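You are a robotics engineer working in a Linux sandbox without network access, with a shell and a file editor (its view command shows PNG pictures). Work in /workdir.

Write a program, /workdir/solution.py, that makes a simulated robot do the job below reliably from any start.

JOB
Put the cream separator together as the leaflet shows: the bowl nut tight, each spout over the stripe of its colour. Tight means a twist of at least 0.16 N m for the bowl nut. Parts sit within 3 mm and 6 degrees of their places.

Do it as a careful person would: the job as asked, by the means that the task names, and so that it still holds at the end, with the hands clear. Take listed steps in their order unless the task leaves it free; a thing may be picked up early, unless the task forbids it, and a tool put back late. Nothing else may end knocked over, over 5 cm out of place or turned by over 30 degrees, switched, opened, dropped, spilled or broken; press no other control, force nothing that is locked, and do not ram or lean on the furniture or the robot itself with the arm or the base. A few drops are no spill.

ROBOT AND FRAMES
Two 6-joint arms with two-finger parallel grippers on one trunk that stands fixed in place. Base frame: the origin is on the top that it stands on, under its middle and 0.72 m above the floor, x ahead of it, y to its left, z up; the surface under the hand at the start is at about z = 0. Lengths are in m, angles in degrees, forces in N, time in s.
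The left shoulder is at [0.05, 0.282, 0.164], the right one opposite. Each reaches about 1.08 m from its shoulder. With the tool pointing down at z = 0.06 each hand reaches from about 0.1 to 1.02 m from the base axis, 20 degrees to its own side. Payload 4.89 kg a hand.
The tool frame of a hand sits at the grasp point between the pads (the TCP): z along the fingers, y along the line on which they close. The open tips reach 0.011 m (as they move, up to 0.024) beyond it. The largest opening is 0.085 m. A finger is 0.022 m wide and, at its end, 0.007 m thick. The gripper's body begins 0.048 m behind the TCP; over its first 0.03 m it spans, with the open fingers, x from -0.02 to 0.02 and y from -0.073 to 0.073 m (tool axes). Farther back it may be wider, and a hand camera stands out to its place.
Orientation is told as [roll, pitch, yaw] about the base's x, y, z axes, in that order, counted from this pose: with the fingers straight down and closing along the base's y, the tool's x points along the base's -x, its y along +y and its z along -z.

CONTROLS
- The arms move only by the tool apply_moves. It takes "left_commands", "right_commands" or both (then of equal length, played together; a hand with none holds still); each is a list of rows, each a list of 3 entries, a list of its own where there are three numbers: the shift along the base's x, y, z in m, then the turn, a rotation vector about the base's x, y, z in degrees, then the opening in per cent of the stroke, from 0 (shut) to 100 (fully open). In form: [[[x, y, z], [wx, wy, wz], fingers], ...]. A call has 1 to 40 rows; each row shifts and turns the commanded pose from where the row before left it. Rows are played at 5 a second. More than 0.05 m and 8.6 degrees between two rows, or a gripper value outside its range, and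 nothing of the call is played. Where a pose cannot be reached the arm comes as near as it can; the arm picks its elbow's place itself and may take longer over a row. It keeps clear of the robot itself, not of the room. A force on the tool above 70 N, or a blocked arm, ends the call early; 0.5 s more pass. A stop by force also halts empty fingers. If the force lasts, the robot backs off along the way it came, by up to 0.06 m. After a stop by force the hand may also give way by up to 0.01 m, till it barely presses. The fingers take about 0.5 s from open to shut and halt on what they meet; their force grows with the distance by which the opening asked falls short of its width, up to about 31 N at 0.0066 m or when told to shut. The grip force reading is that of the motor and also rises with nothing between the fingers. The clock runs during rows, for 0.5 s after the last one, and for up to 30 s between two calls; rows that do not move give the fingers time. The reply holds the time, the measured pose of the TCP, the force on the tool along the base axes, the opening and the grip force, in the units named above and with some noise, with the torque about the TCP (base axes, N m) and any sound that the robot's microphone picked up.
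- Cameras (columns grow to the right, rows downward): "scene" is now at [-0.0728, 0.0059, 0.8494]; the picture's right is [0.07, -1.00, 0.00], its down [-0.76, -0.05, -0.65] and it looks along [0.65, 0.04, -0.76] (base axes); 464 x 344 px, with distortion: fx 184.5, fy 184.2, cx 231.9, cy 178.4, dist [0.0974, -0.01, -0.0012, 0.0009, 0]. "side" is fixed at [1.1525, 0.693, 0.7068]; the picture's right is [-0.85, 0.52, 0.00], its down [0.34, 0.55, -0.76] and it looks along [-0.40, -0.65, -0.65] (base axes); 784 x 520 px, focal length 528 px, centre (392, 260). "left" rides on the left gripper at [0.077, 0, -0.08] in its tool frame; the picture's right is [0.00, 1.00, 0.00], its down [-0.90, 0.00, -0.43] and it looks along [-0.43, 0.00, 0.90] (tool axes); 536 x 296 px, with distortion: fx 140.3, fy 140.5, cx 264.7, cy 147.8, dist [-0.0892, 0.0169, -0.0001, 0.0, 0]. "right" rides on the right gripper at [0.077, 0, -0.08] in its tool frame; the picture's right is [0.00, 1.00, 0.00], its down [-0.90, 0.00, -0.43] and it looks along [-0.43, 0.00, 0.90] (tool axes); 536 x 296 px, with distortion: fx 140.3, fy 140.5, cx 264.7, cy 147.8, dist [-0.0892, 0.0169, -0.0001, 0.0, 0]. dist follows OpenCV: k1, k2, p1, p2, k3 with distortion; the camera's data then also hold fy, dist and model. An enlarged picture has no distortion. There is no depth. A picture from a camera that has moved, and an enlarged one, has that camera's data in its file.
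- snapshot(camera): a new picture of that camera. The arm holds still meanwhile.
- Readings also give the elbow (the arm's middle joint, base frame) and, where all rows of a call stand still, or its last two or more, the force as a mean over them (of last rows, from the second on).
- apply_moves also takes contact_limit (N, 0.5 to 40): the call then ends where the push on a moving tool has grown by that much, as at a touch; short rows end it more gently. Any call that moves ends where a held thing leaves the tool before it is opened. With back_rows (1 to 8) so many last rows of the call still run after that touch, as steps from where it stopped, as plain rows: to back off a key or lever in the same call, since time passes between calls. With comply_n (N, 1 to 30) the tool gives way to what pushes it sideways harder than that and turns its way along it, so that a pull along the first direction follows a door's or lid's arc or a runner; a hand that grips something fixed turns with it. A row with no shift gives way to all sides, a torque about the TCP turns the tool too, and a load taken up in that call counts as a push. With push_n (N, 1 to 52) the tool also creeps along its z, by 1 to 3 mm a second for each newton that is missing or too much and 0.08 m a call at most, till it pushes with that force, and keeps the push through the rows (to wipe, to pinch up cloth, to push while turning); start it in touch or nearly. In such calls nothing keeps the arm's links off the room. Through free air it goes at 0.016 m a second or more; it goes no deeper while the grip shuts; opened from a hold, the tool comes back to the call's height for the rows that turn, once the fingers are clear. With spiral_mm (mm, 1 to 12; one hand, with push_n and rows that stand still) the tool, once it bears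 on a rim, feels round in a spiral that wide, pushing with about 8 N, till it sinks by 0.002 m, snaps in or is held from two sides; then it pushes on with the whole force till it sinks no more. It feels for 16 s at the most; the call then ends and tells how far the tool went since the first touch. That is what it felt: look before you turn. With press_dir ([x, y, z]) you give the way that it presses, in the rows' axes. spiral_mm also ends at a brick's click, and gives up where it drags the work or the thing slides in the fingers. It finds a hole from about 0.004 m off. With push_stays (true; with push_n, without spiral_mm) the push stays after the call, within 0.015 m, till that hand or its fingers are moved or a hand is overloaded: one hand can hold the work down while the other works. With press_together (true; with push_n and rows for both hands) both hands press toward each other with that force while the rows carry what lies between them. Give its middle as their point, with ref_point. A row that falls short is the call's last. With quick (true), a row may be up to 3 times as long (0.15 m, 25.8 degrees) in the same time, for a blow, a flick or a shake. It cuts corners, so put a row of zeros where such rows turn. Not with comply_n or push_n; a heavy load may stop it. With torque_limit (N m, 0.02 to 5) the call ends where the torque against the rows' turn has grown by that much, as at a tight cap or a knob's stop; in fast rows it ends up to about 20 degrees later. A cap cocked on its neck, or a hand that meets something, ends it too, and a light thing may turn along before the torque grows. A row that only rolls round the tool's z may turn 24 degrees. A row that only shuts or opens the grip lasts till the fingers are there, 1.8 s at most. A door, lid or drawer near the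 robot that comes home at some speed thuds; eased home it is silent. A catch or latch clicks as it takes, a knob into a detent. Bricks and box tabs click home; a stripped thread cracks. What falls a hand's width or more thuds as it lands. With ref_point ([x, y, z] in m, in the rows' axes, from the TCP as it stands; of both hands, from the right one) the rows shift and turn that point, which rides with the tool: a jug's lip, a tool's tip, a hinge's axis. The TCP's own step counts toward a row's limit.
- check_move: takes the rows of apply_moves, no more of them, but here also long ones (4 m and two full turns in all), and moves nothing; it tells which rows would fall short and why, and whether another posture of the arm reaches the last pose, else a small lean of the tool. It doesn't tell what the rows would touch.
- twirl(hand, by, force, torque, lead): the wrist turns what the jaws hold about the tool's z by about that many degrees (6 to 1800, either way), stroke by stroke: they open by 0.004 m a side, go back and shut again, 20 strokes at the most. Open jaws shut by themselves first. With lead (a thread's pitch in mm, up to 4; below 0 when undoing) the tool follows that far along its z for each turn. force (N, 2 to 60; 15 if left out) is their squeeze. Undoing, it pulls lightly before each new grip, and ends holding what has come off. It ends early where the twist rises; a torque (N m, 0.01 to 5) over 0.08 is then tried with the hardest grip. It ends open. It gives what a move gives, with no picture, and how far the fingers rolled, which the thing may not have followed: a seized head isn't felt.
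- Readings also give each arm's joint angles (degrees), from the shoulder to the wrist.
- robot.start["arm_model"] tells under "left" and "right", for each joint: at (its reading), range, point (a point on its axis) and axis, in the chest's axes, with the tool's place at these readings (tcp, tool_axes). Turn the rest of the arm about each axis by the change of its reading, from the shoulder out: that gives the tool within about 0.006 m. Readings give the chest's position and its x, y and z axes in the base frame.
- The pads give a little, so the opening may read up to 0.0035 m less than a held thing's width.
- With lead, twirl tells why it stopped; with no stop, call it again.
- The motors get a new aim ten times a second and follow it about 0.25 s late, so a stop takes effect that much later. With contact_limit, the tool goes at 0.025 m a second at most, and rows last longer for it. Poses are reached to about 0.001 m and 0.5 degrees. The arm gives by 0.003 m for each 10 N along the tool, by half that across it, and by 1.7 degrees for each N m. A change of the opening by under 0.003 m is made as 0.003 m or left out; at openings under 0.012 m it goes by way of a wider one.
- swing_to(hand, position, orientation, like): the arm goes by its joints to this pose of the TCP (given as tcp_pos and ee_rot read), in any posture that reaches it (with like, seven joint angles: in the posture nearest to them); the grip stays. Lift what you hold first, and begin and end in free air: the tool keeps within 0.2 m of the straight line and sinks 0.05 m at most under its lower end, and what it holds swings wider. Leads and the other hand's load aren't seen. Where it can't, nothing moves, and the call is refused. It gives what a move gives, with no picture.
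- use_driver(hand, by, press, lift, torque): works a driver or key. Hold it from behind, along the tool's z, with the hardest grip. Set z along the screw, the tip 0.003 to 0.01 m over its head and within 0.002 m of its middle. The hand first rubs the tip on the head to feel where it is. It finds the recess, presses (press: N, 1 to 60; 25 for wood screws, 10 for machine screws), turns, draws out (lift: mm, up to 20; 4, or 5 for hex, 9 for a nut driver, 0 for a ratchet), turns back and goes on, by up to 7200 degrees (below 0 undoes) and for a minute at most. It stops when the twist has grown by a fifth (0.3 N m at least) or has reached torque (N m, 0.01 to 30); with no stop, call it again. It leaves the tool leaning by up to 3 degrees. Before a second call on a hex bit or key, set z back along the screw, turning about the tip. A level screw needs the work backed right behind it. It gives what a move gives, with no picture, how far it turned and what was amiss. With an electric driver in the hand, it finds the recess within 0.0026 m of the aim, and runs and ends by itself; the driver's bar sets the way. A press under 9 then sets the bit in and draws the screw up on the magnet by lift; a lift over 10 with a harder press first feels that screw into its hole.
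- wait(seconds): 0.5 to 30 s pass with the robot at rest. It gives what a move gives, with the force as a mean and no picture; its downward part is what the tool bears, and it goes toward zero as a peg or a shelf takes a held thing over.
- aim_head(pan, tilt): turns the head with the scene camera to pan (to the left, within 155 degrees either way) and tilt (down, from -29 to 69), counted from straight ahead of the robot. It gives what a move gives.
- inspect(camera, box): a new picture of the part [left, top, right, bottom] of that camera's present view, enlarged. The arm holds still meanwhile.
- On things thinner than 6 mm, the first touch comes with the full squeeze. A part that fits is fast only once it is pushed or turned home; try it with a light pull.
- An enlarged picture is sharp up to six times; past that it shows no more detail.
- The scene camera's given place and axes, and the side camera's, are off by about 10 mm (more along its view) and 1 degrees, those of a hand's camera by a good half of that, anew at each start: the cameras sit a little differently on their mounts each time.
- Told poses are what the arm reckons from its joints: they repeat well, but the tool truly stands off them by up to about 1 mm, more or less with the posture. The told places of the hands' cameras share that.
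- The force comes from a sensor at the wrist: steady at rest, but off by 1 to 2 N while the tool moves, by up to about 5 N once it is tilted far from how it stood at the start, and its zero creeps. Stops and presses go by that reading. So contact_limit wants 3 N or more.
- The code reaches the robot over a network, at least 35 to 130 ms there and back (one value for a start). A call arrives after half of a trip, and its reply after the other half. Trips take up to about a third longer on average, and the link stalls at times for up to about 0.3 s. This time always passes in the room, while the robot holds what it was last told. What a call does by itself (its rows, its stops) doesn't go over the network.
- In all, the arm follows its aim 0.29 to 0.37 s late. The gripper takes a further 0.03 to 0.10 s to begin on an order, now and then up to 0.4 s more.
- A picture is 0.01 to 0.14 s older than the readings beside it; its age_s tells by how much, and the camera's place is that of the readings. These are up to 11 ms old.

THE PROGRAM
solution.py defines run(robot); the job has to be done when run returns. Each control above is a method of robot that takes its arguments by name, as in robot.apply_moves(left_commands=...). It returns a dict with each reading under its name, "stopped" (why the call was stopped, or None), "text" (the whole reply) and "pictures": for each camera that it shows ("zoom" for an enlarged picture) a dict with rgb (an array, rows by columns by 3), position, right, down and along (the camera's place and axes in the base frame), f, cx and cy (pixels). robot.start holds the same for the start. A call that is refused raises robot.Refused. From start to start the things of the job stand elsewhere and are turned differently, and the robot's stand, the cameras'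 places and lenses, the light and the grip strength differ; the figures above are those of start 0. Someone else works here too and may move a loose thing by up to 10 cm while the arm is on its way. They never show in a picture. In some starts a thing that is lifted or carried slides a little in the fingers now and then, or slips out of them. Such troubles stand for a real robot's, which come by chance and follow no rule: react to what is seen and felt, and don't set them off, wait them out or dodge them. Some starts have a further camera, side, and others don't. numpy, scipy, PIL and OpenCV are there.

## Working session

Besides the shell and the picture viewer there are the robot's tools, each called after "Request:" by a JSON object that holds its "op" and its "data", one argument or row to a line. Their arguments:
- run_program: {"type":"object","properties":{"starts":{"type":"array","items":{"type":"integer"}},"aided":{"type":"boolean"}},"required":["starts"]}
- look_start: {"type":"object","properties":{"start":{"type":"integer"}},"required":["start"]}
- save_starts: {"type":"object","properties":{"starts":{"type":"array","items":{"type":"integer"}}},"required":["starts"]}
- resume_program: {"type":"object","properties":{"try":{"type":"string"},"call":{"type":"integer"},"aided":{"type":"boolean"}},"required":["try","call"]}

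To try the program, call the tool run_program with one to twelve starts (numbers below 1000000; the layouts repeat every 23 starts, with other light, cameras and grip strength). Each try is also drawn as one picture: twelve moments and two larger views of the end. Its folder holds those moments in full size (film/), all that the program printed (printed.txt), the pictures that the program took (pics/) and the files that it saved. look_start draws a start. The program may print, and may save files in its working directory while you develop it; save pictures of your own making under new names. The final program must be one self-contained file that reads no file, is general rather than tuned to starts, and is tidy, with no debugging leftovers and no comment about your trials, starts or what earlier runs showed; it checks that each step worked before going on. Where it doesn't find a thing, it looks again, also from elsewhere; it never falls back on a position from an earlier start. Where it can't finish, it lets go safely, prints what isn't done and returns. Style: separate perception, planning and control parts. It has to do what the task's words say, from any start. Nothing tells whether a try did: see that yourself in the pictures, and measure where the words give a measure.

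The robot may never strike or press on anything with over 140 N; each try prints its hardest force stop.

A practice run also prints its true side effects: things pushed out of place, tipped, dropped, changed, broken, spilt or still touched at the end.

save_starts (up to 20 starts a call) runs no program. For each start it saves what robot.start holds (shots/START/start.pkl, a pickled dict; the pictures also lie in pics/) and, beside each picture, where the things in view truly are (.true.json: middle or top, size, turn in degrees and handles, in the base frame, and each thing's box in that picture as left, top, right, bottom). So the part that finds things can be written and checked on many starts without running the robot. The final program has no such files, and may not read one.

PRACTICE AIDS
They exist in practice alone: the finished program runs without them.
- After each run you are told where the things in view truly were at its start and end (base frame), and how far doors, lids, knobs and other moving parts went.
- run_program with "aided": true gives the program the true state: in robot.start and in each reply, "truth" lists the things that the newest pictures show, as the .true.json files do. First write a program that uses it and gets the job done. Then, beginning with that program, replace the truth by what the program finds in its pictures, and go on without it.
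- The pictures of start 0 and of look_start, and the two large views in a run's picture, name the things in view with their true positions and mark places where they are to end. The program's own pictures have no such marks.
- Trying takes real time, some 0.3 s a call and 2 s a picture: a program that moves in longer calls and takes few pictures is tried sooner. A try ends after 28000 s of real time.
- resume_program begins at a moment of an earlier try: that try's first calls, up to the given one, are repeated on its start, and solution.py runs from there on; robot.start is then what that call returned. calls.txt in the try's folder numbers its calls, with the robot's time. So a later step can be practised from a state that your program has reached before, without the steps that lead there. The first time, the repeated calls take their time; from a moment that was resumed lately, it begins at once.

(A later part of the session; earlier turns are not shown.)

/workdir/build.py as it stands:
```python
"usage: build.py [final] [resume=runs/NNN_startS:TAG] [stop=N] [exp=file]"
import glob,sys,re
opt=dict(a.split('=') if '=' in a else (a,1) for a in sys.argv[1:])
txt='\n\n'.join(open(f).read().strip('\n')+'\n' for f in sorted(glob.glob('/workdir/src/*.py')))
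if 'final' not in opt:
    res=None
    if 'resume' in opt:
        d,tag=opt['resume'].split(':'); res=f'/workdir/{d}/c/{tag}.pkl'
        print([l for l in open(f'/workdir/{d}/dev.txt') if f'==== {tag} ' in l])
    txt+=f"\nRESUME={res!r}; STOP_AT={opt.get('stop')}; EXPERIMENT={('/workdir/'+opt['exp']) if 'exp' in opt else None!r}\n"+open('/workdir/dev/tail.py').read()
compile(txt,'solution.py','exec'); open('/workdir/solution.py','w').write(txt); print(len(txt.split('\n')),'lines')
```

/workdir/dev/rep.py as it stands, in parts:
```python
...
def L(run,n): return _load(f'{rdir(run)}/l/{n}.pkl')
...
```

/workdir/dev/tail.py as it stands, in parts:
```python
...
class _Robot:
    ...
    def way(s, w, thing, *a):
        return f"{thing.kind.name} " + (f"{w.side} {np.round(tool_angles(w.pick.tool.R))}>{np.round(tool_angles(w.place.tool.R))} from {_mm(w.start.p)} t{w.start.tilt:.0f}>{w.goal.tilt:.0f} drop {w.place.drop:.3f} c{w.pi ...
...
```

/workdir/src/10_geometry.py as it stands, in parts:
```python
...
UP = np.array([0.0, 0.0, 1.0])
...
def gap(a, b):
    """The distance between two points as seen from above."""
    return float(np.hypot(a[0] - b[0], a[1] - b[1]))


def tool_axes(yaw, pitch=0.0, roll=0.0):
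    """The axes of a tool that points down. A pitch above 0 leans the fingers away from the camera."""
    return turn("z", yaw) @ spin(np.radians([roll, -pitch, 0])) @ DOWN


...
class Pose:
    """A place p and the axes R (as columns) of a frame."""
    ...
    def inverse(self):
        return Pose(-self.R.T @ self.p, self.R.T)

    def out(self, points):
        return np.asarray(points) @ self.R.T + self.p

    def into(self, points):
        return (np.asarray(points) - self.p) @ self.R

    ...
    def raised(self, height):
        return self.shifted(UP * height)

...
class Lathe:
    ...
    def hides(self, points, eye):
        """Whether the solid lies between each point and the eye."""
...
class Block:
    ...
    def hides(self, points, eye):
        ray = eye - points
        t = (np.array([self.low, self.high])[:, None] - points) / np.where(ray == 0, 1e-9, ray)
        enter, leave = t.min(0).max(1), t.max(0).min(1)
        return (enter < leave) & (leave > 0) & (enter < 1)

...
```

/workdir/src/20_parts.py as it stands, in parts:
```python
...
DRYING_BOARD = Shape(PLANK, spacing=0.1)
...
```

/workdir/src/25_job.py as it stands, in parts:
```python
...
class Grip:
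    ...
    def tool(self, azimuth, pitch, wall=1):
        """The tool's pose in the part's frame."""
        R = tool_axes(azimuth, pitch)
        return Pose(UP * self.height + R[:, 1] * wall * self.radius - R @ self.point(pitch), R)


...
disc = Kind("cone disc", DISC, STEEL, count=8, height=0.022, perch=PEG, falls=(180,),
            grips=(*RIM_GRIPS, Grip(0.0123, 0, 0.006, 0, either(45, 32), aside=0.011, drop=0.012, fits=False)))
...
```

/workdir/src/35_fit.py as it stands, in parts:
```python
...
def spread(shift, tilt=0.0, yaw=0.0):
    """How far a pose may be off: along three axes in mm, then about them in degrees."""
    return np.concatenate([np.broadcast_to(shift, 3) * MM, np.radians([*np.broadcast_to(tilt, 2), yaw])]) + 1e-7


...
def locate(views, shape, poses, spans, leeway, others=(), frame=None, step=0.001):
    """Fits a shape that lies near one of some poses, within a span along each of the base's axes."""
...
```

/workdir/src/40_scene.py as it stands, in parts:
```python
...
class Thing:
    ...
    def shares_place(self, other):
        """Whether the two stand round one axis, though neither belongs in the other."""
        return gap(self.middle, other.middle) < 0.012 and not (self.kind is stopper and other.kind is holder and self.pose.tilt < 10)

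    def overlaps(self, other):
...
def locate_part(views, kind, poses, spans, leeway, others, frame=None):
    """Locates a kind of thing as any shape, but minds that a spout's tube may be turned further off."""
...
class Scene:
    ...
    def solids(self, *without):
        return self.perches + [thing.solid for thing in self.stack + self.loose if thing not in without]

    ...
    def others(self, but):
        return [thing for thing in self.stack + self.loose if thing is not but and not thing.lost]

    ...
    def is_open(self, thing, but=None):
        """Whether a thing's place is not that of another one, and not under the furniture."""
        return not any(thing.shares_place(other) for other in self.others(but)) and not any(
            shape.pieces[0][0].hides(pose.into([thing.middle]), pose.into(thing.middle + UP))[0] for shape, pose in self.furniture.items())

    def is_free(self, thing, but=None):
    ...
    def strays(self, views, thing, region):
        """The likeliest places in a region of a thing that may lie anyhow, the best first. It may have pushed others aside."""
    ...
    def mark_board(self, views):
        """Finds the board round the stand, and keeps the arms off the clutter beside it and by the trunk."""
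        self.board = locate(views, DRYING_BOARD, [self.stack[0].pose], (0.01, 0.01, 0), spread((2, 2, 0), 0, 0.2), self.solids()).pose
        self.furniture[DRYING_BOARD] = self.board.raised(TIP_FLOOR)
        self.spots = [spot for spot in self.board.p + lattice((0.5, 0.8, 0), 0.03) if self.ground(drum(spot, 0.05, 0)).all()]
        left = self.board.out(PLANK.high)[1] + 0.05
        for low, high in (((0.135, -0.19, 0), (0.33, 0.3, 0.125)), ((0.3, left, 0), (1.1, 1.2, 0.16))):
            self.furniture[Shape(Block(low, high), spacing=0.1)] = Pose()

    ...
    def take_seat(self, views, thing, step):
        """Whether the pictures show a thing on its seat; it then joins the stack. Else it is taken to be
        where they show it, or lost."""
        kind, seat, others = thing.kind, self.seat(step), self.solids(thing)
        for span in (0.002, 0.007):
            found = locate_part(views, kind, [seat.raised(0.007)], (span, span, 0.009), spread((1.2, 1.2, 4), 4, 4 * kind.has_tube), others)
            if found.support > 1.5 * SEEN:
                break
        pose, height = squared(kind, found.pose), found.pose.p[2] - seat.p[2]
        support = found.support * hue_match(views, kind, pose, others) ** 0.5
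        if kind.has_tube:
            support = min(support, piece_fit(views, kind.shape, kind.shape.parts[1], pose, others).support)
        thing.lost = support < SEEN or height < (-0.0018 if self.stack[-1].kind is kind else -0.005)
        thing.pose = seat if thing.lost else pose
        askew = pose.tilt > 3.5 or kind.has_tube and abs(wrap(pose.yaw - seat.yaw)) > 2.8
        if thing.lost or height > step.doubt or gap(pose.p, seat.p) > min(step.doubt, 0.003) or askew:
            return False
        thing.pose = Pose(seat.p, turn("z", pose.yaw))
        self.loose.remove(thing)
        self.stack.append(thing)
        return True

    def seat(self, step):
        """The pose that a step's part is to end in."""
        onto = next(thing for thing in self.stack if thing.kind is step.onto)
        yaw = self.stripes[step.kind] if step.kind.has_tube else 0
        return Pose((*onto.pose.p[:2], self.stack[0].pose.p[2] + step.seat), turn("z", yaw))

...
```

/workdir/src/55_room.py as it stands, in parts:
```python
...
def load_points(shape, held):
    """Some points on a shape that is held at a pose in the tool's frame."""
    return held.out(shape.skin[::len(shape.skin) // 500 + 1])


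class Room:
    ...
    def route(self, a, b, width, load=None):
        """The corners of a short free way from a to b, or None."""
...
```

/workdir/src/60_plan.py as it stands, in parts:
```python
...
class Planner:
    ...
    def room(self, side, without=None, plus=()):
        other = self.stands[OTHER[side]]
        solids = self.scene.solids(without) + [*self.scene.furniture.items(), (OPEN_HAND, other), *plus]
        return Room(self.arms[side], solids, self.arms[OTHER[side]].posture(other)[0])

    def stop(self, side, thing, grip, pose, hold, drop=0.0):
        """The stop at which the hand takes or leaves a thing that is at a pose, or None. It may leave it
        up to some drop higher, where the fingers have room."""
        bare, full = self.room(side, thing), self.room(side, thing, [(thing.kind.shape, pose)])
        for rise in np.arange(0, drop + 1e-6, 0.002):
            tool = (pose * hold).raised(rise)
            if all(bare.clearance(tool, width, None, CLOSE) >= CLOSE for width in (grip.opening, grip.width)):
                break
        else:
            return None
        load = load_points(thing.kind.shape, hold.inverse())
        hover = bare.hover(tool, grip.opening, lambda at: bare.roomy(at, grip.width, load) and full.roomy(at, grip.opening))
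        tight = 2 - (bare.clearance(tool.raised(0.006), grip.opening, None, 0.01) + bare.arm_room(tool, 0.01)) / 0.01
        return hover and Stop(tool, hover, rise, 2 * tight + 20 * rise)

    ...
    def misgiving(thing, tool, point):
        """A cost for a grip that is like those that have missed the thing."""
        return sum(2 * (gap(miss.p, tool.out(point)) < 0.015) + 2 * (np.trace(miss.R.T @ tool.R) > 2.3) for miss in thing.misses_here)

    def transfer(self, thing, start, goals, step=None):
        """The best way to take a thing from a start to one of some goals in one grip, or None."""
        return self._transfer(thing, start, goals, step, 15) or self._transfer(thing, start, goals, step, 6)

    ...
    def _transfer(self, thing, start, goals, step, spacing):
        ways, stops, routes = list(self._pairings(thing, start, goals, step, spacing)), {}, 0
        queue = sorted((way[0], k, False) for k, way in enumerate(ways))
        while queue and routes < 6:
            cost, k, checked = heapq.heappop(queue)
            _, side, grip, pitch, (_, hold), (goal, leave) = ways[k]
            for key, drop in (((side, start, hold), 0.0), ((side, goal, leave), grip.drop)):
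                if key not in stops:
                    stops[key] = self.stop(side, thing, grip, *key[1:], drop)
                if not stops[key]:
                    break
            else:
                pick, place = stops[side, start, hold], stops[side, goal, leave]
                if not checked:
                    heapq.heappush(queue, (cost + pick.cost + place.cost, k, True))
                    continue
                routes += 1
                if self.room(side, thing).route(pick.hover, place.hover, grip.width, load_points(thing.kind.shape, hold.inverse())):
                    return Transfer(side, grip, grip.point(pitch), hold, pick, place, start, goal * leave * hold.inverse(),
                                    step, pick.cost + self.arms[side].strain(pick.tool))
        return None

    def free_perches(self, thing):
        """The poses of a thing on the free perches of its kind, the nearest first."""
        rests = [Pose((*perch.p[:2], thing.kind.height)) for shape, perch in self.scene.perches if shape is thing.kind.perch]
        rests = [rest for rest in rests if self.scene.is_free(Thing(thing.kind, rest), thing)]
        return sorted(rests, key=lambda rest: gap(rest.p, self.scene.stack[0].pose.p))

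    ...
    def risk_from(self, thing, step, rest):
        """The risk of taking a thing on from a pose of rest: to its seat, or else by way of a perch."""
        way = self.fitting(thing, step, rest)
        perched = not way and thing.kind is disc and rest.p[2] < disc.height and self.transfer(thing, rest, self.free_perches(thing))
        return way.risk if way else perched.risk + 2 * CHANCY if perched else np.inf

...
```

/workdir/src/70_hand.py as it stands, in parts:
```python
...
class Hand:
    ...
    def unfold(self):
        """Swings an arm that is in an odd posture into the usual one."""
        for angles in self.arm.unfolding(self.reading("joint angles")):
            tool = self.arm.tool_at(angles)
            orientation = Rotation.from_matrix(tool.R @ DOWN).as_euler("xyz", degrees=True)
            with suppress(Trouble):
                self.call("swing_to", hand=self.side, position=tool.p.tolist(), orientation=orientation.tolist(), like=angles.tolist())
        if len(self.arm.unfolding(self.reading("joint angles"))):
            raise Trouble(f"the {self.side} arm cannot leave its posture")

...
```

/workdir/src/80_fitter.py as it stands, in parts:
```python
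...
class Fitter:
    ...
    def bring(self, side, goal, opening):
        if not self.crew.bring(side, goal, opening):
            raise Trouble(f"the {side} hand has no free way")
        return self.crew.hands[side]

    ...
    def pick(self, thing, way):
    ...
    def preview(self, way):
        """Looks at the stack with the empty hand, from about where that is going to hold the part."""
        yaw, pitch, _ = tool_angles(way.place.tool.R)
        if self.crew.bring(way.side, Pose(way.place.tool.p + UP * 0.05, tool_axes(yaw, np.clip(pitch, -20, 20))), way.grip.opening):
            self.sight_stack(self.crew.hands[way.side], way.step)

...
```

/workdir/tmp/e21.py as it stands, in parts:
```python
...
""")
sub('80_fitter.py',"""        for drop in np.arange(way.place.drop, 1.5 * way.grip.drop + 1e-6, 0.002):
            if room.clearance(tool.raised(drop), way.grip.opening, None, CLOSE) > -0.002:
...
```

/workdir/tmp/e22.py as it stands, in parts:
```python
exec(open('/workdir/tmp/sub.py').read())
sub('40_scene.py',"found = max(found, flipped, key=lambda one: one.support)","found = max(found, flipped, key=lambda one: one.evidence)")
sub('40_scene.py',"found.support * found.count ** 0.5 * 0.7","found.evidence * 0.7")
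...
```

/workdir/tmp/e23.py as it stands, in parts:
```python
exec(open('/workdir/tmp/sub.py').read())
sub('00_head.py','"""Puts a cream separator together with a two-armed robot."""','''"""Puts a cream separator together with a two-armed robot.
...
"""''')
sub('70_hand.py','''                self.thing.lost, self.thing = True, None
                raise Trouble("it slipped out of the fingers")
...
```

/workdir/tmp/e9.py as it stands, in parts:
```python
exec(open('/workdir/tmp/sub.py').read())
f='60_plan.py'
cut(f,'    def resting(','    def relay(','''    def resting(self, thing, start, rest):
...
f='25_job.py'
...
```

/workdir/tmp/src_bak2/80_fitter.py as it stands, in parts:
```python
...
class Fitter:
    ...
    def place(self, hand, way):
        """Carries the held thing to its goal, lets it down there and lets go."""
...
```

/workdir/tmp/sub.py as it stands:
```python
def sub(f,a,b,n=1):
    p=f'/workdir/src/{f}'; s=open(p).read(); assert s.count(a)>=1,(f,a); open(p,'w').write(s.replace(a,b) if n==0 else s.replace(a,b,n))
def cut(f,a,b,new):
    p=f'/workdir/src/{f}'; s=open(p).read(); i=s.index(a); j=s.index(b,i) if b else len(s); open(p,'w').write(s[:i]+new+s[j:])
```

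```bash
cd /workdir; cat > tmp/e24.py <<'E'
exec(open('/workdir/tmp/sub.py').read())
sub('40_scene.py',"""        return gap(self.middle, other.middle) < 0.012 and not (self.kind is stopper and other.kind is holder and self.pose.tilt < 10)
""","""        belongs = self.kind is stopper and other.kind is holder and self.pose.tilt < 10
        return gap(self.middle, other.middle) < 0.012 and not belongs
""")
sub('40_scene.py',"""        return not any(thing.shares_place(other) for other in self.others(but)) and not any(
            shape.pieces[0][0].hides(pose.into([thing.middle]), pose.into(thing.middle + UP))[0] for shape, pose in self.furniture.items())
""","""        covers = (shape.pieces[0][0].hides(pose.into([thing.middle]), pose.into(thing.middle + UP))[0]
                  for shape, pose in self.furniture.items())
        return not any(thing.shares_place(other) for other in self.others(but)) and not any(covers)
""")
sub('40_scene.py',"""        self.board = locate(views, DRYING_BOARD, [self.stack[0].pose], (0.01, 0.01, 0), spread((2, 2, 0), 0, 0.2), self.solids()).pose
""","""        leeway = spread((2, 2, 0), 0, 0.2)
        self.board = locate(views, DRYING_BOARD, [self.stack[0].pose], (0.01, 0.01, 0), leeway, self.solids()).pose
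""")
sub('40_scene.py',"""        for span in (0.002, 0.007):
            found = locate_part(views, kind, [seat.raised(0.007)], (span, span, 0.009), spread((1.2, 1.2, 4), 4, 4 * kind.has_tube), others)
""","""        leeway = spread((1.2, 1.2, 4), 4, 4 * kind.has_tube)
        for span in (0.002, 0.007):
            found = locate_part(views, kind, [seat.raised(0.007)], (span, span, 0.009), leeway, others)
""")
sub('60_plan.py',"""        return sum(2 * (gap(miss.p, tool.out(point)) < 0.015) + 2 * (np.trace(miss.R.T @ tool.R) > 2.3) for miss in thing.misses_here)
""","""        return sum(2 * (gap(miss.p, tool.out(point)) < 0.015) + 2 * (np.trace(miss.R.T @ tool.R) > 2.3)
                   for miss in thing.misses_here)
""")
sub('60_plan.py',"""                if self.room(side, thing).route(pick.hover, place.hover, grip.width, load_points(thing.kind.shape, hold.inverse())):
""","""                load = load_points(thing.kind.shape, hold.inverse())
                if self.room(side, thing).route(pick.hover, place.hover, grip.width, load):
""")
sub('60_plan.py',"""        perched = not way and thing.kind is disc and rest.p[2] < disc.height and self.transfer(thing, rest, self.free_perches(thing))
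""","""        lies_flat = thing.kind is disc and rest.p[2] < disc.height
        perched = not way and lies_flat and self.transfer(thing, rest, self.free_perches(thing))
""")
sub('70_hand.py',"""position=tool.p.tolist(), orientation=orientation.tolist(), like=angles.tolist())""","""position=tool.p.tolist(), orientation=orientation.tolist(),
                          like=angles.tolist())""")
sub('80_fitter.py',"""        if self.crew.bring(way.side, Pose(way.place.tool.p + UP * 0.05, tool_axes(yaw, np.clip(pitch, -20, 20))), way.grip.opening):
""","""        lookout = Pose(way.place.tool.p + UP * 0.05, tool_axes(yaw, np.clip(pitch, -20, 20)))
        if self.crew.bring(way.side, lookout, way.grip.opening):
""")
E
python3 tmp/e24.py; python3 build.py final; awk 'length>130{print FILENAME": "FNR": "length}' src/*.py; cp -r src tmp/src_bak8; timeout 200 python3 tmp/u4.py 1 6 2>&1 | tail -3 | cut -c1-200; python3 - <<'E'
exec(open('/workdir/dev/rep.py').read())
_,v,sc,th,reg=L('032_start92',109); print([(f.support,f.pose.tilt) for f in sc.strays(v,th,reg)])
E
```

```text
2410 lines
020_start26 [ 0.72 -0.06] ring r y78>102 p-48 c0.4,1.7 r0.4 2s | hood r y15>15 p0 c0.0,0.0 r0.0 1s | TIGHT ('left', array([-30.,  75.,  -0.])) 0s | spout [EARLY rinf stopper l y-39>-90 p6 c0.0,0.0] r 
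020_start34 [ 0.72 -0.11] ring [MOVE bowl hood r y0>0 p0 c0.0,0.0 to [-0.09 -0.12 -0.  ]] r y90>105 p-48 c0.0,1.7 r0.1 9s | hood r y15>15 p-0 c0.0,0.0 r0.0 1s | nut [MOVE bowl nut r y30>30 p12 c0.0,0.
[(np.float64(0.813317222015295), 135.4781796659545)]
```

Request:
{"op": "run_program", "data": {
  "starts": [6,20,21,22,100,101,102,103,104,105,106,107],
  "aided": false
}}

```text
start 6: the simulator could not run this start; take another

start 20: the program ran to its end; ended at 951 s after 525 calls; force stops 0; side effects: none; picture: runs/033_start20/film.png
truly, at the start (base frame, m): bowl foot middle [0.651, -0.211, 0.058], turned 90.0 degrees; brass distributor middle [0.899, -0.147, 0.039], turned -158.0 degrees; cone disc middle [0.921, -0.435, 0.03], turned 90.0 degrees; cone disc middle [0.921, -0.345, 0.03], turned 90.0 degrees; rubber ring middle [0.656, -0.435, 0.025], turned 90.0 degrees; cone disc middle [0.921, -0.255, 0.03], turned 90.0 degrees; cone disc middle [0.836, -0.435, 0.03], turned 90.0 degrees; cone disc middle [0.836, -0.345, 0.03], turned 90.0 degrees; bowl hood middle [0.656, -0.321, 0.042], turned 90.0 degrees; cone disc middle [0.836, -0.255, 0.03], turned 90.0 degrees; cone disc middle [0.751, -0.435, 0.03], turned 90.0 degrees; cone disc middle [0.751, -0.345, 0.03], turned 90.0 degrees; milk tank middle [0.679, 0.366, 0.05], turned -17.0 degrees; green top cone middle [0.751, -0.255, 0.036], turned 90.0 degrees; blue milk spout middle [0.76, 0.089, 0.053], turned 0.0 degrees; tap stopper middle [0.582, -0.008, 0.016], turned -89.0 degrees
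truly, at the end (base frame, m): bowl foot middle [0.722, -0.06, 0.134], turned 86.0 degrees; brass distributor middle [0.722, -0.06, 0.135], turned -161.0 degrees; cone disc middle [0.722, -0.06, 0.138], turned 86.0 degrees; cone disc middle [0.722, -0.06, 0.129], turned 86.0 degrees; rubber ring middle [0.722, -0.06, 0.104], turned 113.0 degrees; cone disc middle [0.722, -0.06, 0.119], turned 86.0 degrees; cone disc middle [0.723, -0.061, 0.135], turned 86.0 degrees; cone disc middle [0.722, -0.06, 0.125], turned 86.0 degrees; bowl hood middle [0.722, -0.061, 0.139], turned 90.0 degrees; cone disc middle [0.722, -0.06, 0.116], turned 85.0 degrees; cone disc middle [0.723, -0.061, 0.132], turned 86.0 degrees; cone disc middle [0.722, -0.06, 0.122], turned 86.0 degrees; milk tank middle [0.72, -0.059, 0.266], turned -47.0 degrees; green top cone middle [0.723, -0.061, 0.147], turned 83.0 degrees; blue milk spout middle [0.721, -0.095, 0.123], turned -90.0 degrees; tap stopper middle [0.72, -0.059, 0.278], turned 14.0 degrees
fitting the bowl hood: the bowl hood is not where it was
The separator is together.

start 21: the program ran to its end; ended at 619 s after 330 calls; force stops 0; side effects: none; picture: runs/033_start21/film.png
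truly, at the start (base frame, m): bowl foot middle [0.701, -0.361, 0.058], turned 90.0 degrees; brass distributor middle [0.788, -0.329, 0.039], turned -154.0 degrees; cone disc middle [0.971, -0.585, 0.03], turned 90.0 degrees; cone disc middle [0.971, -0.495, 0.03], turned 90.0 degrees; rubber ring middle [0.706, -0.586, 0.025], turned 90.0 degrees; cone disc middle [0.971, -0.405, 0.03], turned 90.0 degrees; cone disc middle [0.886, -0.585, 0.03], turned 90.0 degrees; cone disc middle [0.886, -0.495, 0.03], turned 90.0 degrees; bowl hood middle [0.706, -0.471, 0.042], turned 90.0 degrees; cone disc middle [0.886, -0.405, 0.03], turned 90.0 degrees; cone disc middle [0.801, -0.585, 0.03], turned 90.0 degrees; cone disc middle [0.801, -0.495, 0.03], turned 90.0 degrees; milk tank middle [0.73, 0.19, 0.05], turned 112.0 degrees; green top cone middle [0.801, -0.406, 0.036], turned 90.0 degrees; blue milk spout middle [0.81, -0.061, 0.053], turned 0.0 degrees; tap stopper middle [0.614, -0.079, 0.042], turned -34.0 degrees
truly, at the end (base frame, m): bowl foot middle [0.771, -0.211, 0.134], turned 89.0 degrees; brass distributor middle [0.771, -0.212, 0.135], turned -155.0 degrees; cone disc middle [0.771, -0.212, 0.138], turned 90.0 degrees; cone disc middle [0.77, -0.211, 0.129], turned 87.0 degrees; rubber ring middle [0.771, -0.211, 0.105], turned 91.0 degrees; cone disc middle [0.771, -0.211, 0.119], turned 89.0 degrees; cone disc middle [0.771, -0.212, 0.135], turned 89.0 degrees; cone disc middle [0.771, -0.211, 0.125], turned 89.0 degrees; bowl hood middle [0.77, -0.212, 0.139], turned 92.0 degrees; cone disc middle [0.77, -0.211, 0.116], turned 89.0 degrees; cone disc middle [0.771, -0.211, 0.132], turned 89.0 degrees; cone disc middle [0.771, -0.212, 0.122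], turned 90.0 degrees; milk tank middle [0.73, 0.19, 0.05], turned 112.0 degrees; green top cone middle [0.771, -0.212, 0.147], turned 90.0 degrees; blue milk spout middle [0.81, -0.061, 0.053], turned 0.0 degrees; tap stopper middle [0.614, -0.079, 0.042], turned -34.0 degrees
fitting the bowl hood: the bowl hood is not where it was
tightening the nut: there is no room to hold the bowl
tightening the nut: there is no room to hold the bowl
tightening the nut: there is no room to hold the bowl
tightening the nut: there is no room to hold the bowl
tightening the nut: there is no room to hold the bowl
tightening the nut: there is no room to hold the bowl
tightening the nut: there is no room to hold the bowl
tightening the nut: there is no room to hold the bowl
tightening the nut: there is no room to hold the bowl
tightening the nut: there is no room to hold the bowl
tightening the nut: there is no room to hold the bowl
tightening the nut: there is no room to hold the bowl
tightening the nut: there is no room to hold the bowl
tightening the nut: there is no room to hold the bowl
tightening the nut: there is no room to hold the bowl
Giving up: tightening the nut failed again and again
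Not done: the blue spout is not fitted; the yellow spout is not fitted; the float chamber is not fitted; the float is not fitted; the milk tank is not fitted; the stopper is not fitted; the nut is not tight.

start 22: the program ran to its end; ended at 1022 s after 545 calls; force stops 0; side effects: none; picture: runs/033_start22/film.png
truly, at the start (base frame, m): bowl foot middle [0.706, -0.338, 0.058], turned 1.0 degrees; brass distributor middle [0.935, -0.305, 0.039], turned -104.0 degrees; cone disc middle [0.971, -0.585, 0.03], turned 90.0 degrees; cone disc middle [0.971, -0.495, 0.03], turned 90.0 degrees; rubber ring middle [0.706, -0.585, 0.025], turned 90.0 degrees; cone disc middle [0.971, -0.405, 0.03], turned 90.0 degrees; cone disc middle [0.886, -0.585, 0.03], turned 90.0 degrees; cone disc middle [0.886, -0.495, 0.03], turned 90.0 degrees; bowl hood middle [0.706, -0.471, 0.042], turned 90.0 degrees; cone disc middle [0.886, -0.405, 0.03], turned 90.0 degrees; cone disc middle [0.801, -0.585, 0.03], turned 90.0 degrees; cone disc middle [0.801, -0.495, 0.03], turned 90.0 degrees; milk tank middle [0.721, 0.205, 0.05], turned -165.0 degrees; green top cone middle [0.801, -0.405, 0.036], turned 90.0 degrees; blue milk spout middle [0.752, -0.031, 0.053], turned -109.0 degrees; tap stopper middle [0.665, -0.236, 0.022], turned -63.0 degrees
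truly, at the end (base frame, m): bowl foot middle [0.771, -0.211, 0.134], turned -3.0 degrees; brass distributor middle [0.771, -0.212, 0.135], turned -107.0 degrees; cone disc middle [0.77, -0.213, 0.138], turned 87.0 degrees; cone disc middle [0.77, -0.213, 0.129], turned 87.0 degrees; rubber ring middle [0.771, -0.212, 0.104], turned 91.0 degrees; cone disc middle [0.771, -0.212, 0.119], turned 87.0 degrees; cone disc middle [0.771, -0.213, 0.135], turned 87.0 degrees; cone disc middle [0.771, -0.213, 0.125], turned 87.0 degrees; bowl hood middle [0.771, -0.212, 0.139], turned 86.0 degrees; cone disc middle [0.771, -0.213, 0.116], turned 87.0 degrees; cone disc middle [0.771, -0.212, 0.132], turned 87.0 degrees; cone disc middle [0.771, -0.212, 0.122], turned 90.0 degrees; milk tank middle [0.769, -0.211, 0.266], turned -165.0 degrees; green top cone middle [0.771, -0.212, 0.147], turned 87.0 degrees; blue milk spout middle [0.771, -0.246, 0.123], turned -89.0 degrees; tap stopper middle [0.769, -0.211, 0.278], turned 102.0 degrees
fitting the blue spout: the float slipped out of the fingers
The separator is together.

start 100: the program ran to its end; ended at 911 s after 492 calls; force stops 0; side effects: none; picture: runs/033_start100/film.png
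truly, at the start (base frame, m): bowl foot middle [0.651, -0.211, 0.058], turned 90.0 degrees; brass distributor middle [0.88, -0.169, 0.039], turned -27.0 degrees; cone disc middle [0.921, -0.436, 0.03], turned 90.0 degrees; cone disc middle [0.921, -0.346, 0.03], turned 90.0 degrees; rubber ring middle [0.656, -0.436, 0.025], turned 90.0 degrees; cone disc middle [0.921, -0.256, 0.03], turned 90.0 degrees; cone disc middle [0.836, -0.436, 0.03], turned 90.0 degrees; cone disc middle [0.836, -0.346, 0.03], turned 90.0 degrees; bowl hood middle [0.656, -0.321, 0.042], turned 90.0 degrees; cone disc middle [0.836, -0.256, 0.03], turned 90.0 degrees; cone disc middle [0.751, -0.436, 0.03], turned 90.0 degrees; cone disc middle [0.751, -0.346, 0.03], turned 90.0 degrees; milk tank middle [0.654, 0.316, 0.05], turned -141.0 degrees; green top cone middle [0.751, -0.256, 0.036], turned 90.0 degrees; blue milk spout middle [0.76, 0.089, 0.053], turned 0.0 degrees; tap stopper middle [0.554, 0.07, 0.009], turned -4.0 degrees
truly, at the end (base frame, m): bowl foot middle [0.722, -0.06, 0.134], turned 89.0 degrees; brass distributor middle [0.722, -0.06, 0.135], turned -30.0 degrees; cone disc middle [0.722, -0.059, 0.138], turned 88.0 degrees; cone disc middle [0.722, -0.06, 0.129], turned 88.0 degrees; rubber ring middle [0.722, -0.061, 0.104], turned 117.0 degrees; cone disc middle [0.722, -0.059, 0.119], turned 89.0 degrees; cone disc middle [0.722, -0.059, 0.135], turned 88.0 degrees; cone disc middle [0.722, -0.059, 0.125], turned 88.0 degrees; bowl hood middle [0.722, -0.06, 0.139], turned 91.0 degrees; cone disc middle [0.722, -0.06, 0.116], turned 88.0 degrees; cone disc middle [0.722, -0.059, 0.132], turned 88.0 degrees; cone disc middle [0.722, -0.06, 0.122],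 turned 89.0 degrees; milk tank middle [0.72, -0.059, 0.266], turned -141.0 degrees; green top cone middle [0.722, -0.06, 0.147], turned 85.0 degrees; blue milk spout middle [0.722, -0.094, 0.123], turned -89.0 degrees; tap stopper middle [0.72, -0.059, 0.278], turned -179.0 degrees
The separator is together.

start 101: the program ran to its end; ended at 1000 s after 520 calls; force stops 0; side effects: none; picture: runs/033_start101/film.png
truly, at the start (base frame, m): bowl foot middle [0.701, -0.361, 0.058], turned 90.0 degrees; brass distributor middle [0.955, -0.309, 0.039], turned -99.0 degrees; cone disc middle [0.971, -0.585, 0.03], turned 90.0 degrees; cone disc middle [0.971, -0.495, 0.03], turned 90.0 degrees; rubber ring middle [0.706, -0.586, 0.025], turned 90.0 degrees; cone disc middle [0.971, -0.405, 0.03], turned 90.0 degrees; cone disc middle [0.886, -0.585, 0.03], turned 90.0 degrees; cone disc middle [0.886, -0.495, 0.03], turned 90.0 degrees; bowl hood middle [0.706, -0.471, 0.042], turned 90.0 degrees; cone disc middle [0.886, -0.405, 0.03], turned 90.0 degrees; cone disc middle [0.801, -0.586, 0.03], turned 90.0 degrees; cone disc middle [0.801, -0.496, 0.03], turned 90.0 degrees; milk tank middle [0.712, 0.203, 0.05], turned -78.0 degrees; green top cone middle [0.801, -0.406, 0.036], turned 90.0 degrees; blue milk spout middle [0.787, -0.027, 0.053], turned 14.0 degrees; tap stopper middle [0.662, -0.15, 0.019], turned -171.0 degrees
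truly, at the end (base frame, m): bowl foot middle [0.772, -0.21, 0.134], turned 86.0 degrees; brass distributor middle [0.772, -0.211, 0.135], turned -104.0 degrees; cone disc middle [0.772, -0.211, 0.138], turned 86.0 degrees; cone disc middle [0.772, -0.211, 0.129], turned 86.0 degrees; rubber ring middle [0.773, -0.21, 0.104], turned 87.0 degrees; cone disc middle [0.772, -0.211, 0.119], turned 86.0 degrees; cone disc middle [0.772, -0.211, 0.135], turned 86.0 degrees; cone disc middle [0.772, -0.211, 0.125], turned 86.0 degrees; bowl hood middle [0.773, -0.21, 0.139], turned 87.0 degrees; cone disc middle [0.772, -0.21, 0.116], turned 86.0 degrees; cone disc middle [0.772, -0.211, 0.132], turned 86.0 degrees; cone disc middle [0.772, -0.211, 0.122], turned 86.0 degrees; milk tank middle [0.77, -0.212, 0.266], turned -78.0 degrees; green top cone middle [0.772, -0.211, 0.147], turned 86.0 degrees; blue milk spout middle [0.771, -0.245, 0.123], turned -89.0 degrees; tap stopper middle [0.771, -0.212, 0.278], turned 124.0 degrees
The separator is together.

start 102: the program ran to its end; ended at 870 s after 490 calls; force stops 0; side effects: none; picture: runs/033_start102/film.png
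truly, at the start (base frame, m): bowl foot middle [0.651, -0.261, 0.058], turned 90.0 degrees; brass distributor middle [0.848, -0.224, 0.039], turned 112.0 degrees; cone disc middle [0.921, -0.485, 0.03], turned 90.0 degrees; cone disc middle [0.921, -0.395, 0.03], turned 90.0 degrees; rubber ring middle [0.656, -0.485, 0.025], turned 90.0 degrees; cone disc middle [0.921, -0.305, 0.03], turned 90.0 degrees; cone disc middle [0.836, -0.485, 0.03], turned 90.0 degrees; cone disc middle [0.836, -0.395, 0.03], turned 90.0 degrees; bowl hood middle [0.648, -0.387, 0.042], turned -148.0 degrees; cone disc middle [0.836, -0.305, 0.03], turned 90.0 degrees; cone disc middle [0.751, -0.485, 0.03], turned 90.0 degrees; cone disc middle [0.751, -0.395, 0.03], turned 90.0 degrees; milk tank middle [0.711, 0.322, 0.05], turned 123.0 degrees; green top cone middle [0.751, -0.305, 0.036], turned 90.0 degrees; blue milk spout middle [0.698, 0.044, 0.053], turned -168.0 degrees; tap stopper middle [0.579, 0.151, 0.016], turned 76.0 degrees
truly, at the end (base frame, m): bowl foot middle [0.722, -0.111, 0.134], turned 88.0 degrees; brass distributor middle [0.722, -0.111, 0.135], turned 111.0 degrees; cone disc middle [0.721, -0.111, 0.138], turned 89.0 degrees; cone disc middle [0.722, -0.111, 0.129], turned 89.0 degrees; rubber ring middle [0.722, -0.11, 0.104], turned 91.0 degrees; cone disc middle [0.723, -0.111, 0.119], turned 89.0 degrees; cone disc middle [0.721, -0.111, 0.135], turned 89.0 degrees; cone disc middle [0.722, -0.112, 0.125], turned 89.0 degrees; bowl hood middle [0.723, -0.111, 0.139], turned -150.0 degrees; cone disc middle [0.722, -0.111, 0.116], turned 89.0 degrees; cone disc middle [0.721, -0.111, 0.132], turned 119.0 degrees; cone disc middle [0.722, -0.111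, 0.122], turned 89.0 degrees; milk tank middle [0.722, -0.11, 0.266], turned 33.0 degrees; green top cone middle [0.722, -0.112, 0.147], turned 89.0 degrees; blue milk spout middle [0.721, -0.145, 0.123], turned -92.0 degrees; tap stopper middle [0.722, -0.11, 0.278], turned 63.0 degrees
The separator is together.

start 103: the program ran to its end; ended at 1073 s after 564 calls; force stops 0; side effects: none; picture: runs/033_start103/film.png
truly, at the start (base frame, m): bowl foot middle [0.651, -0.261, 0.058], turned 90.0 degrees; brass distributor middle [0.838, -0.188, 0.039], turned 101.0 degrees; cone disc middle [0.921, -0.485, 0.03], turned 90.0 degrees; cone disc middle [0.921, -0.395, 0.03], turned 90.0 degrees; rubber ring middle [0.656, -0.486, 0.025], turned 90.0 degrees; cone disc middle [0.921, -0.305, 0.03], turned 90.0 degrees; cone disc middle [0.836, -0.485, 0.03], turned 90.0 degrees; cone disc middle [0.836, -0.395, 0.03], turned 90.0 degrees; bowl hood middle [0.668, -0.369, 0.042], turned -170.0 degrees; cone disc middle [0.836, -0.305, 0.03], turned 90.0 degrees; cone disc middle [0.751, -0.485, 0.03], turned 90.0 degrees; cone disc middle [0.751, -0.395, 0.03], turned 90.0 degrees; milk tank middle [0.709, 0.293, 0.05], turned 6.0 degrees; green top cone middle [0.751, -0.305, 0.036], turned 90.0 degrees; blue milk spout middle [0.75, 0.048, 0.053], turned 168.0 degrees; tap stopper middle [0.592, -0.007, 0.019], turned -31.0 degrees
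truly, at the end (base frame, m): bowl foot middle [0.721, -0.111, 0.134], turned 89.0 degrees; brass distributor middle [0.72, -0.111, 0.135], turned 100.0 degrees; cone disc middle [0.72, -0.111, 0.138], turned 119.0 degrees; cone disc middle [0.72, -0.111, 0.129], turned 89.0 degrees; rubber ring middle [0.722, -0.111, 0.104], turned 86.0 degrees; cone disc middle [0.72, -0.11, 0.119], turned 89.0 degrees; cone disc middle [0.72, -0.11, 0.135], turned 90.0 degrees; cone disc middle [0.72, -0.111, 0.125], turned 89.0 degrees; bowl hood middle [0.722, -0.111, 0.139], turned -168.0 degrees; cone disc middle [0.721, -0.111, 0.116], turned 89.0 degrees; cone disc middle [0.72, -0.111, 0.132], turned 89.0 degrees; cone disc middle [0.72, -0.111, 0.122], turned 89.0 degrees; milk tank middle [0.721, -0.11, 0.266], turned -10.0 degrees; green top cone middle [0.72, -0.111, 0.147], turned 89.0 degrees; blue milk spout middle [0.72, -0.145, 0.123], turned -91.0 degrees; tap stopper middle [0.721, -0.109, 0.278], turned -79.0 degrees
fitting the rubber ring: the rubber ring slipped out of the fingers
fitting the bowl nut: the stopper has been moved
The separator is together.

start 104: the simulator could not run this start; take another

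start 105: the program ran to its end; ended at 889 s after 492 calls; force stops 0; side effects: none; picture: runs/033_start105/film.png
truly, at the start (base frame, m): bowl foot middle [0.651, -0.161, 0.058], turned 90.0 degrees; brass distributor middle [0.817, -0.132, 0.039], turned -84.0 degrees; cone disc middle [0.921, -0.385, 0.03], turned 90.0 degrees; cone disc middle [0.921, -0.295, 0.03], turned 90.0 degrees; rubber ring middle [0.656, -0.385, 0.025], turned 90.0 degrees; cone disc middle [0.921, -0.205, 0.03], turned 90.0 degrees; cone disc middle [0.836, -0.385, 0.03], turned 90.0 degrees; cone disc middle [0.836, -0.295, 0.03], turned 90.0 degrees; bowl hood middle [0.656, -0.271, 0.042], turned 90.0 degrees; cone disc middle [0.836, -0.205, 0.03], turned 90.0 degrees; cone disc middle [0.751, -0.385, 0.03], turned 90.0 degrees; cone disc middle [0.751, -0.295, 0.03], turned 90.0 degrees; milk tank middle [0.71, 0.43, 0.05], turned 168.0 degrees; green top cone middle [0.751, -0.205, 0.036], turned 90.0 degrees; blue milk spout middle [0.76, 0.139, 0.053], turned 0.0 degrees; tap stopper middle [0.537, 0.03, 0.042], turned -133.0 degrees
truly, at the end (base frame, m): bowl foot middle [0.721, -0.009, 0.134], turned 89.0 degrees; brass distributor middle [0.721, -0.009, 0.135], turned -86.0 degrees; cone disc middle [0.721, -0.009, 0.138], turned 88.0 degrees; cone disc middle [0.721, -0.009, 0.129], turned 89.0 degrees; rubber ring middle [0.721, -0.01, 0.104], turned 102.0 degrees; cone disc middle [0.722, -0.009, 0.119], turned 87.0 degrees; cone disc middle [0.721, -0.009, 0.135], turned 89.0 degrees; cone disc middle [0.721, -0.009, 0.125], turned 89.0 degrees; bowl hood middle [0.722, -0.009, 0.139], turned 91.0 degrees; cone disc middle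 [0.722, -0.009, 0.116], turned 88.0 degrees; cone disc middle [0.721, -0.009, 0.132], turned 88.0 degrees; cone disc middle [0.721, -0.009, 0.122], turned 89.0 degrees; milk tank middle [0.72, -0.012, 0.266], turned 137.0 degrees; green top cone middle [0.721, -0.009, 0.147], turned 82.0 degrees; blue milk spout middle [0.722, -0.045, 0.123], turned -89.0 degrees; tap stopper middle [0.721, -0.013, 0.278], turned -135.0 degrees
The separator is together.

start 106: the program ran to its end; ended at 924 s after 502 calls; force stops 0; side effects: none; picture: runs/033_start106/film.png
truly, at the start (base frame, m): bowl foot middle [0.651, -0.261, 0.058], turned 90.0 degrees; brass distributor middle [0.906, -0.226, 0.039], turned 90.0 degrees; cone disc middle [0.921, -0.485, 0.03], turned 90.0 degrees; cone disc middle [0.921, -0.395, 0.03], turned 90.0 degrees; rubber ring middle [0.656, -0.485, 0.025], turned 90.0 degrees; cone disc middle [0.921, -0.305, 0.03], turned 90.0 degrees; cone disc middle [0.836, -0.485, 0.03], turned 90.0 degrees; cone disc middle [0.836, -0.395, 0.03], turned 90.0 degrees; bowl hood middle [0.656, -0.371, 0.042], turned 90.0 degrees; cone disc middle [0.836, -0.305, 0.03], turned 90.0 degrees; cone disc middle [0.751, -0.485, 0.03], turned 90.0 degrees; cone disc middle [0.751, -0.395, 0.03], turned 90.0 degrees; milk tank middle [0.741, 0.315, 0.05], turned -85.0 degrees; green top cone middle [0.751, -0.305, 0.036], turned 90.0 degrees; blue milk spout middle [0.679, 0.141, 0.053], turned 169.0 degrees; tap stopper middle [0.573, 0.022, 0.015], turned 140.0 degrees
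truly, at the end (base frame, m): bowl foot middle [0.721, -0.11, 0.134], turned 87.0 degrees; brass distributor middle [0.722, -0.11, 0.135], turned 87.0 degrees; cone disc middle [0.722, -0.11, 0.138], turned 87.0 degrees; cone disc middle [0.722, -0.109, 0.129], turned 88.0 degrees; rubber ring middle [0.721, -0.11, 0.104], turned 116.0 degrees; cone disc middle [0.722, -0.11, 0.119], turned 88.0 degrees; cone disc middle [0.722, -0.11, 0.135], turned 87.0 degrees; cone disc middle [0.722, -0.109, 0.125], turned 87.0 degrees; bowl hood middle [0.721, -0.11, 0.139], turned 91.0 degrees; cone disc middle [0.721, -0.11, 0.116], turned 87.0 degrees; cone disc middle [0.722, -0.109, 0.132], turned 117.0 degrees; cone disc middle [0.722, -0.11, 0.122], turned 88.0 degrees; milk tank middle [0.721, -0.11, 0.266], turned -160.0 degrees; green top cone middle [0.723, -0.11, 0.147], turned 87.0 degrees; blue milk spout middle [0.721, -0.144, 0.123], turned -89.0 degrees; tap stopper middle [0.722, -0.11, 0.277], turned 108.0 degrees
The separator is together.

start 107: the program ran to its end; ended at 995 s after 525 calls; force stops 0; side effects: none; picture: runs/033_start107/film.png
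truly, at the start (base frame, m): bowl foot middle [0.701, -0.361, 0.058], turned 90.0 degrees; brass distributor middle [0.926, -0.332, 0.039], turned 163.0 degrees; cone disc middle [0.971, -0.586, 0.03], turned 90.0 degrees; cone disc middle [0.971, -0.496, 0.03], turned 90.0 degrees; rubber ring middle [0.706, -0.586, 0.025], turned 90.0 degrees; cone disc middle [0.971, -0.406, 0.03], turned 90.0 degrees; cone disc middle [0.886, -0.586, 0.03], turned 90.0 degrees; cone disc middle [0.886, -0.496, 0.03], turned 90.0 degrees; bowl hood middle [0.711, -0.459, 0.042], turned -171.0 degrees; cone disc middle [0.886, -0.406, 0.03], turned 90.0 degrees; cone disc middle [0.801, -0.586, 0.03], turned 90.0 degrees; cone disc middle [0.801, -0.496, 0.03], turned 90.0 degrees; milk tank middle [0.737, 0.153, 0.05], turned -87.0 degrees; green top cone middle [0.801, -0.406, 0.036], turned 90.0 degrees; blue milk spout middle [0.81, -0.061, 0.053], turned 0.0 degrees; tap stopper middle [0.653, -0.202, 0.018], turned 130.0 degrees
truly, at the end (base frame, m): bowl foot middle [0.771, -0.21, 0.134], turned 89.0 degrees; brass distributor middle [0.771, -0.21, 0.135], turned 163.0 degrees; cone disc middle [0.771, -0.21, 0.138], turned 89.0 degrees; cone disc middle [0.771, -0.21, 0.129], turned 89.0 degrees; rubber ring middle [0.771, -0.211, 0.104], turned 92.0 degrees; cone disc middle [0.771, -0.209, 0.119], turned 89.0 degrees; cone disc middle [0.771, -0.21, 0.135], turned 89.0 degrees; cone disc middle [0.772, -0.21, 0.125], turned 89.0 degrees; bowl hood middle [0.772, -0.209, 0.139], turned -170.0 degrees; cone disc middle [0.771, -0.21, 0.116], turned 89.0 degrees; cone disc middle [0.771, -0.21, 0.132], turned 89.0 degrees; cone disc middle [0.772, -0.21, 0.122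], turned 89.0 degrees; milk tank middle [0.772, -0.211, 0.266], turned -88.0 degrees; green top cone middle [0.771, -0.209, 0.147], turned 89.0 degrees; blue milk spout middle [0.771, -0.245, 0.123], turned -90.0 degrees; tap stopper middle [0.772, -0.211, 0.278], turned 26.0 degrees
fitting the float chamber: the float chamber is not where it was
The separator is together.
```

```bash
cd /workdir; ls runs/033_start21 runs/033_start21/film; ls runs/033_start21/pics | wc -l; ls runs/033_start21/pics | head -50 | tr '\n' ' '; head -c 600 runs/033_start21/printed.txt; python3 build.py final; diff -rq src tmp/src_bak8
```

```text
runs/033_start21:
calls.txt
film
film.png
pics
printed.txt
solution.py

runs/033_start21/film:
00_0s.png
01_29s.png
02_49s.png
03_77s.png
04_140s.png
05_180s.png
06_217s.png
07_283s.png
08_336s.png
09_425s.png
10_505s.png
11_619s.png
274
000_left.json 000_left.png 000_right.json 000_right.png 000_scene.json 000_scene.png 000_side.json 000_side.png 006_zoom.json 006_zoom.png 009_zoom.json 009_zoom.png 012_zoom.json 012_zoom.png 013_zoom.json 013_zoom.png 015_zoom.json 015_zoom.png 017_zoom.json 017_zoom.png 018_zoom.json 018_zoom.png 021_zoom.json 021_zoom.png 025_zoom.json 025_zoom.png 026_zoom.json 026_zoom.png 028_zoom.json 028_zoom.png 030_zoom.json 030_zoom.png 031_zoom.json 031_zoom.png 034_zoom.json 034_zoom.png 037_zoom.json 037_zoom.png 039_zoom.json 039_zoom.png 042_zoom.json 042_zoom.png 045_zoom.json 045_zoom.png 047_zoom.json 047_zoom.png 051_zoom.json 051_zoom.png 054_zoom.json 054_zoom.png fitting the bowl hood: the bowl hood is not where it was
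tightening the nut: there is no room to hold the bowl
tightening the nut: there is no room to hold the bowl
tightening the nut: there is no room to hold the bowl
tightening the nut: there is no room to hold the bowl
tightening the nut: there is no room to hold the bowl
tightening the nut: there is no room to hold the bowl
tightening the nut: there is no room to hold the bowl
tightening the nut: there is no room to hold the bowl
tightening the nut: there is no room to hold the bowl
tightening the nut: there is no room to hold the bowl
tig2410 lines
```

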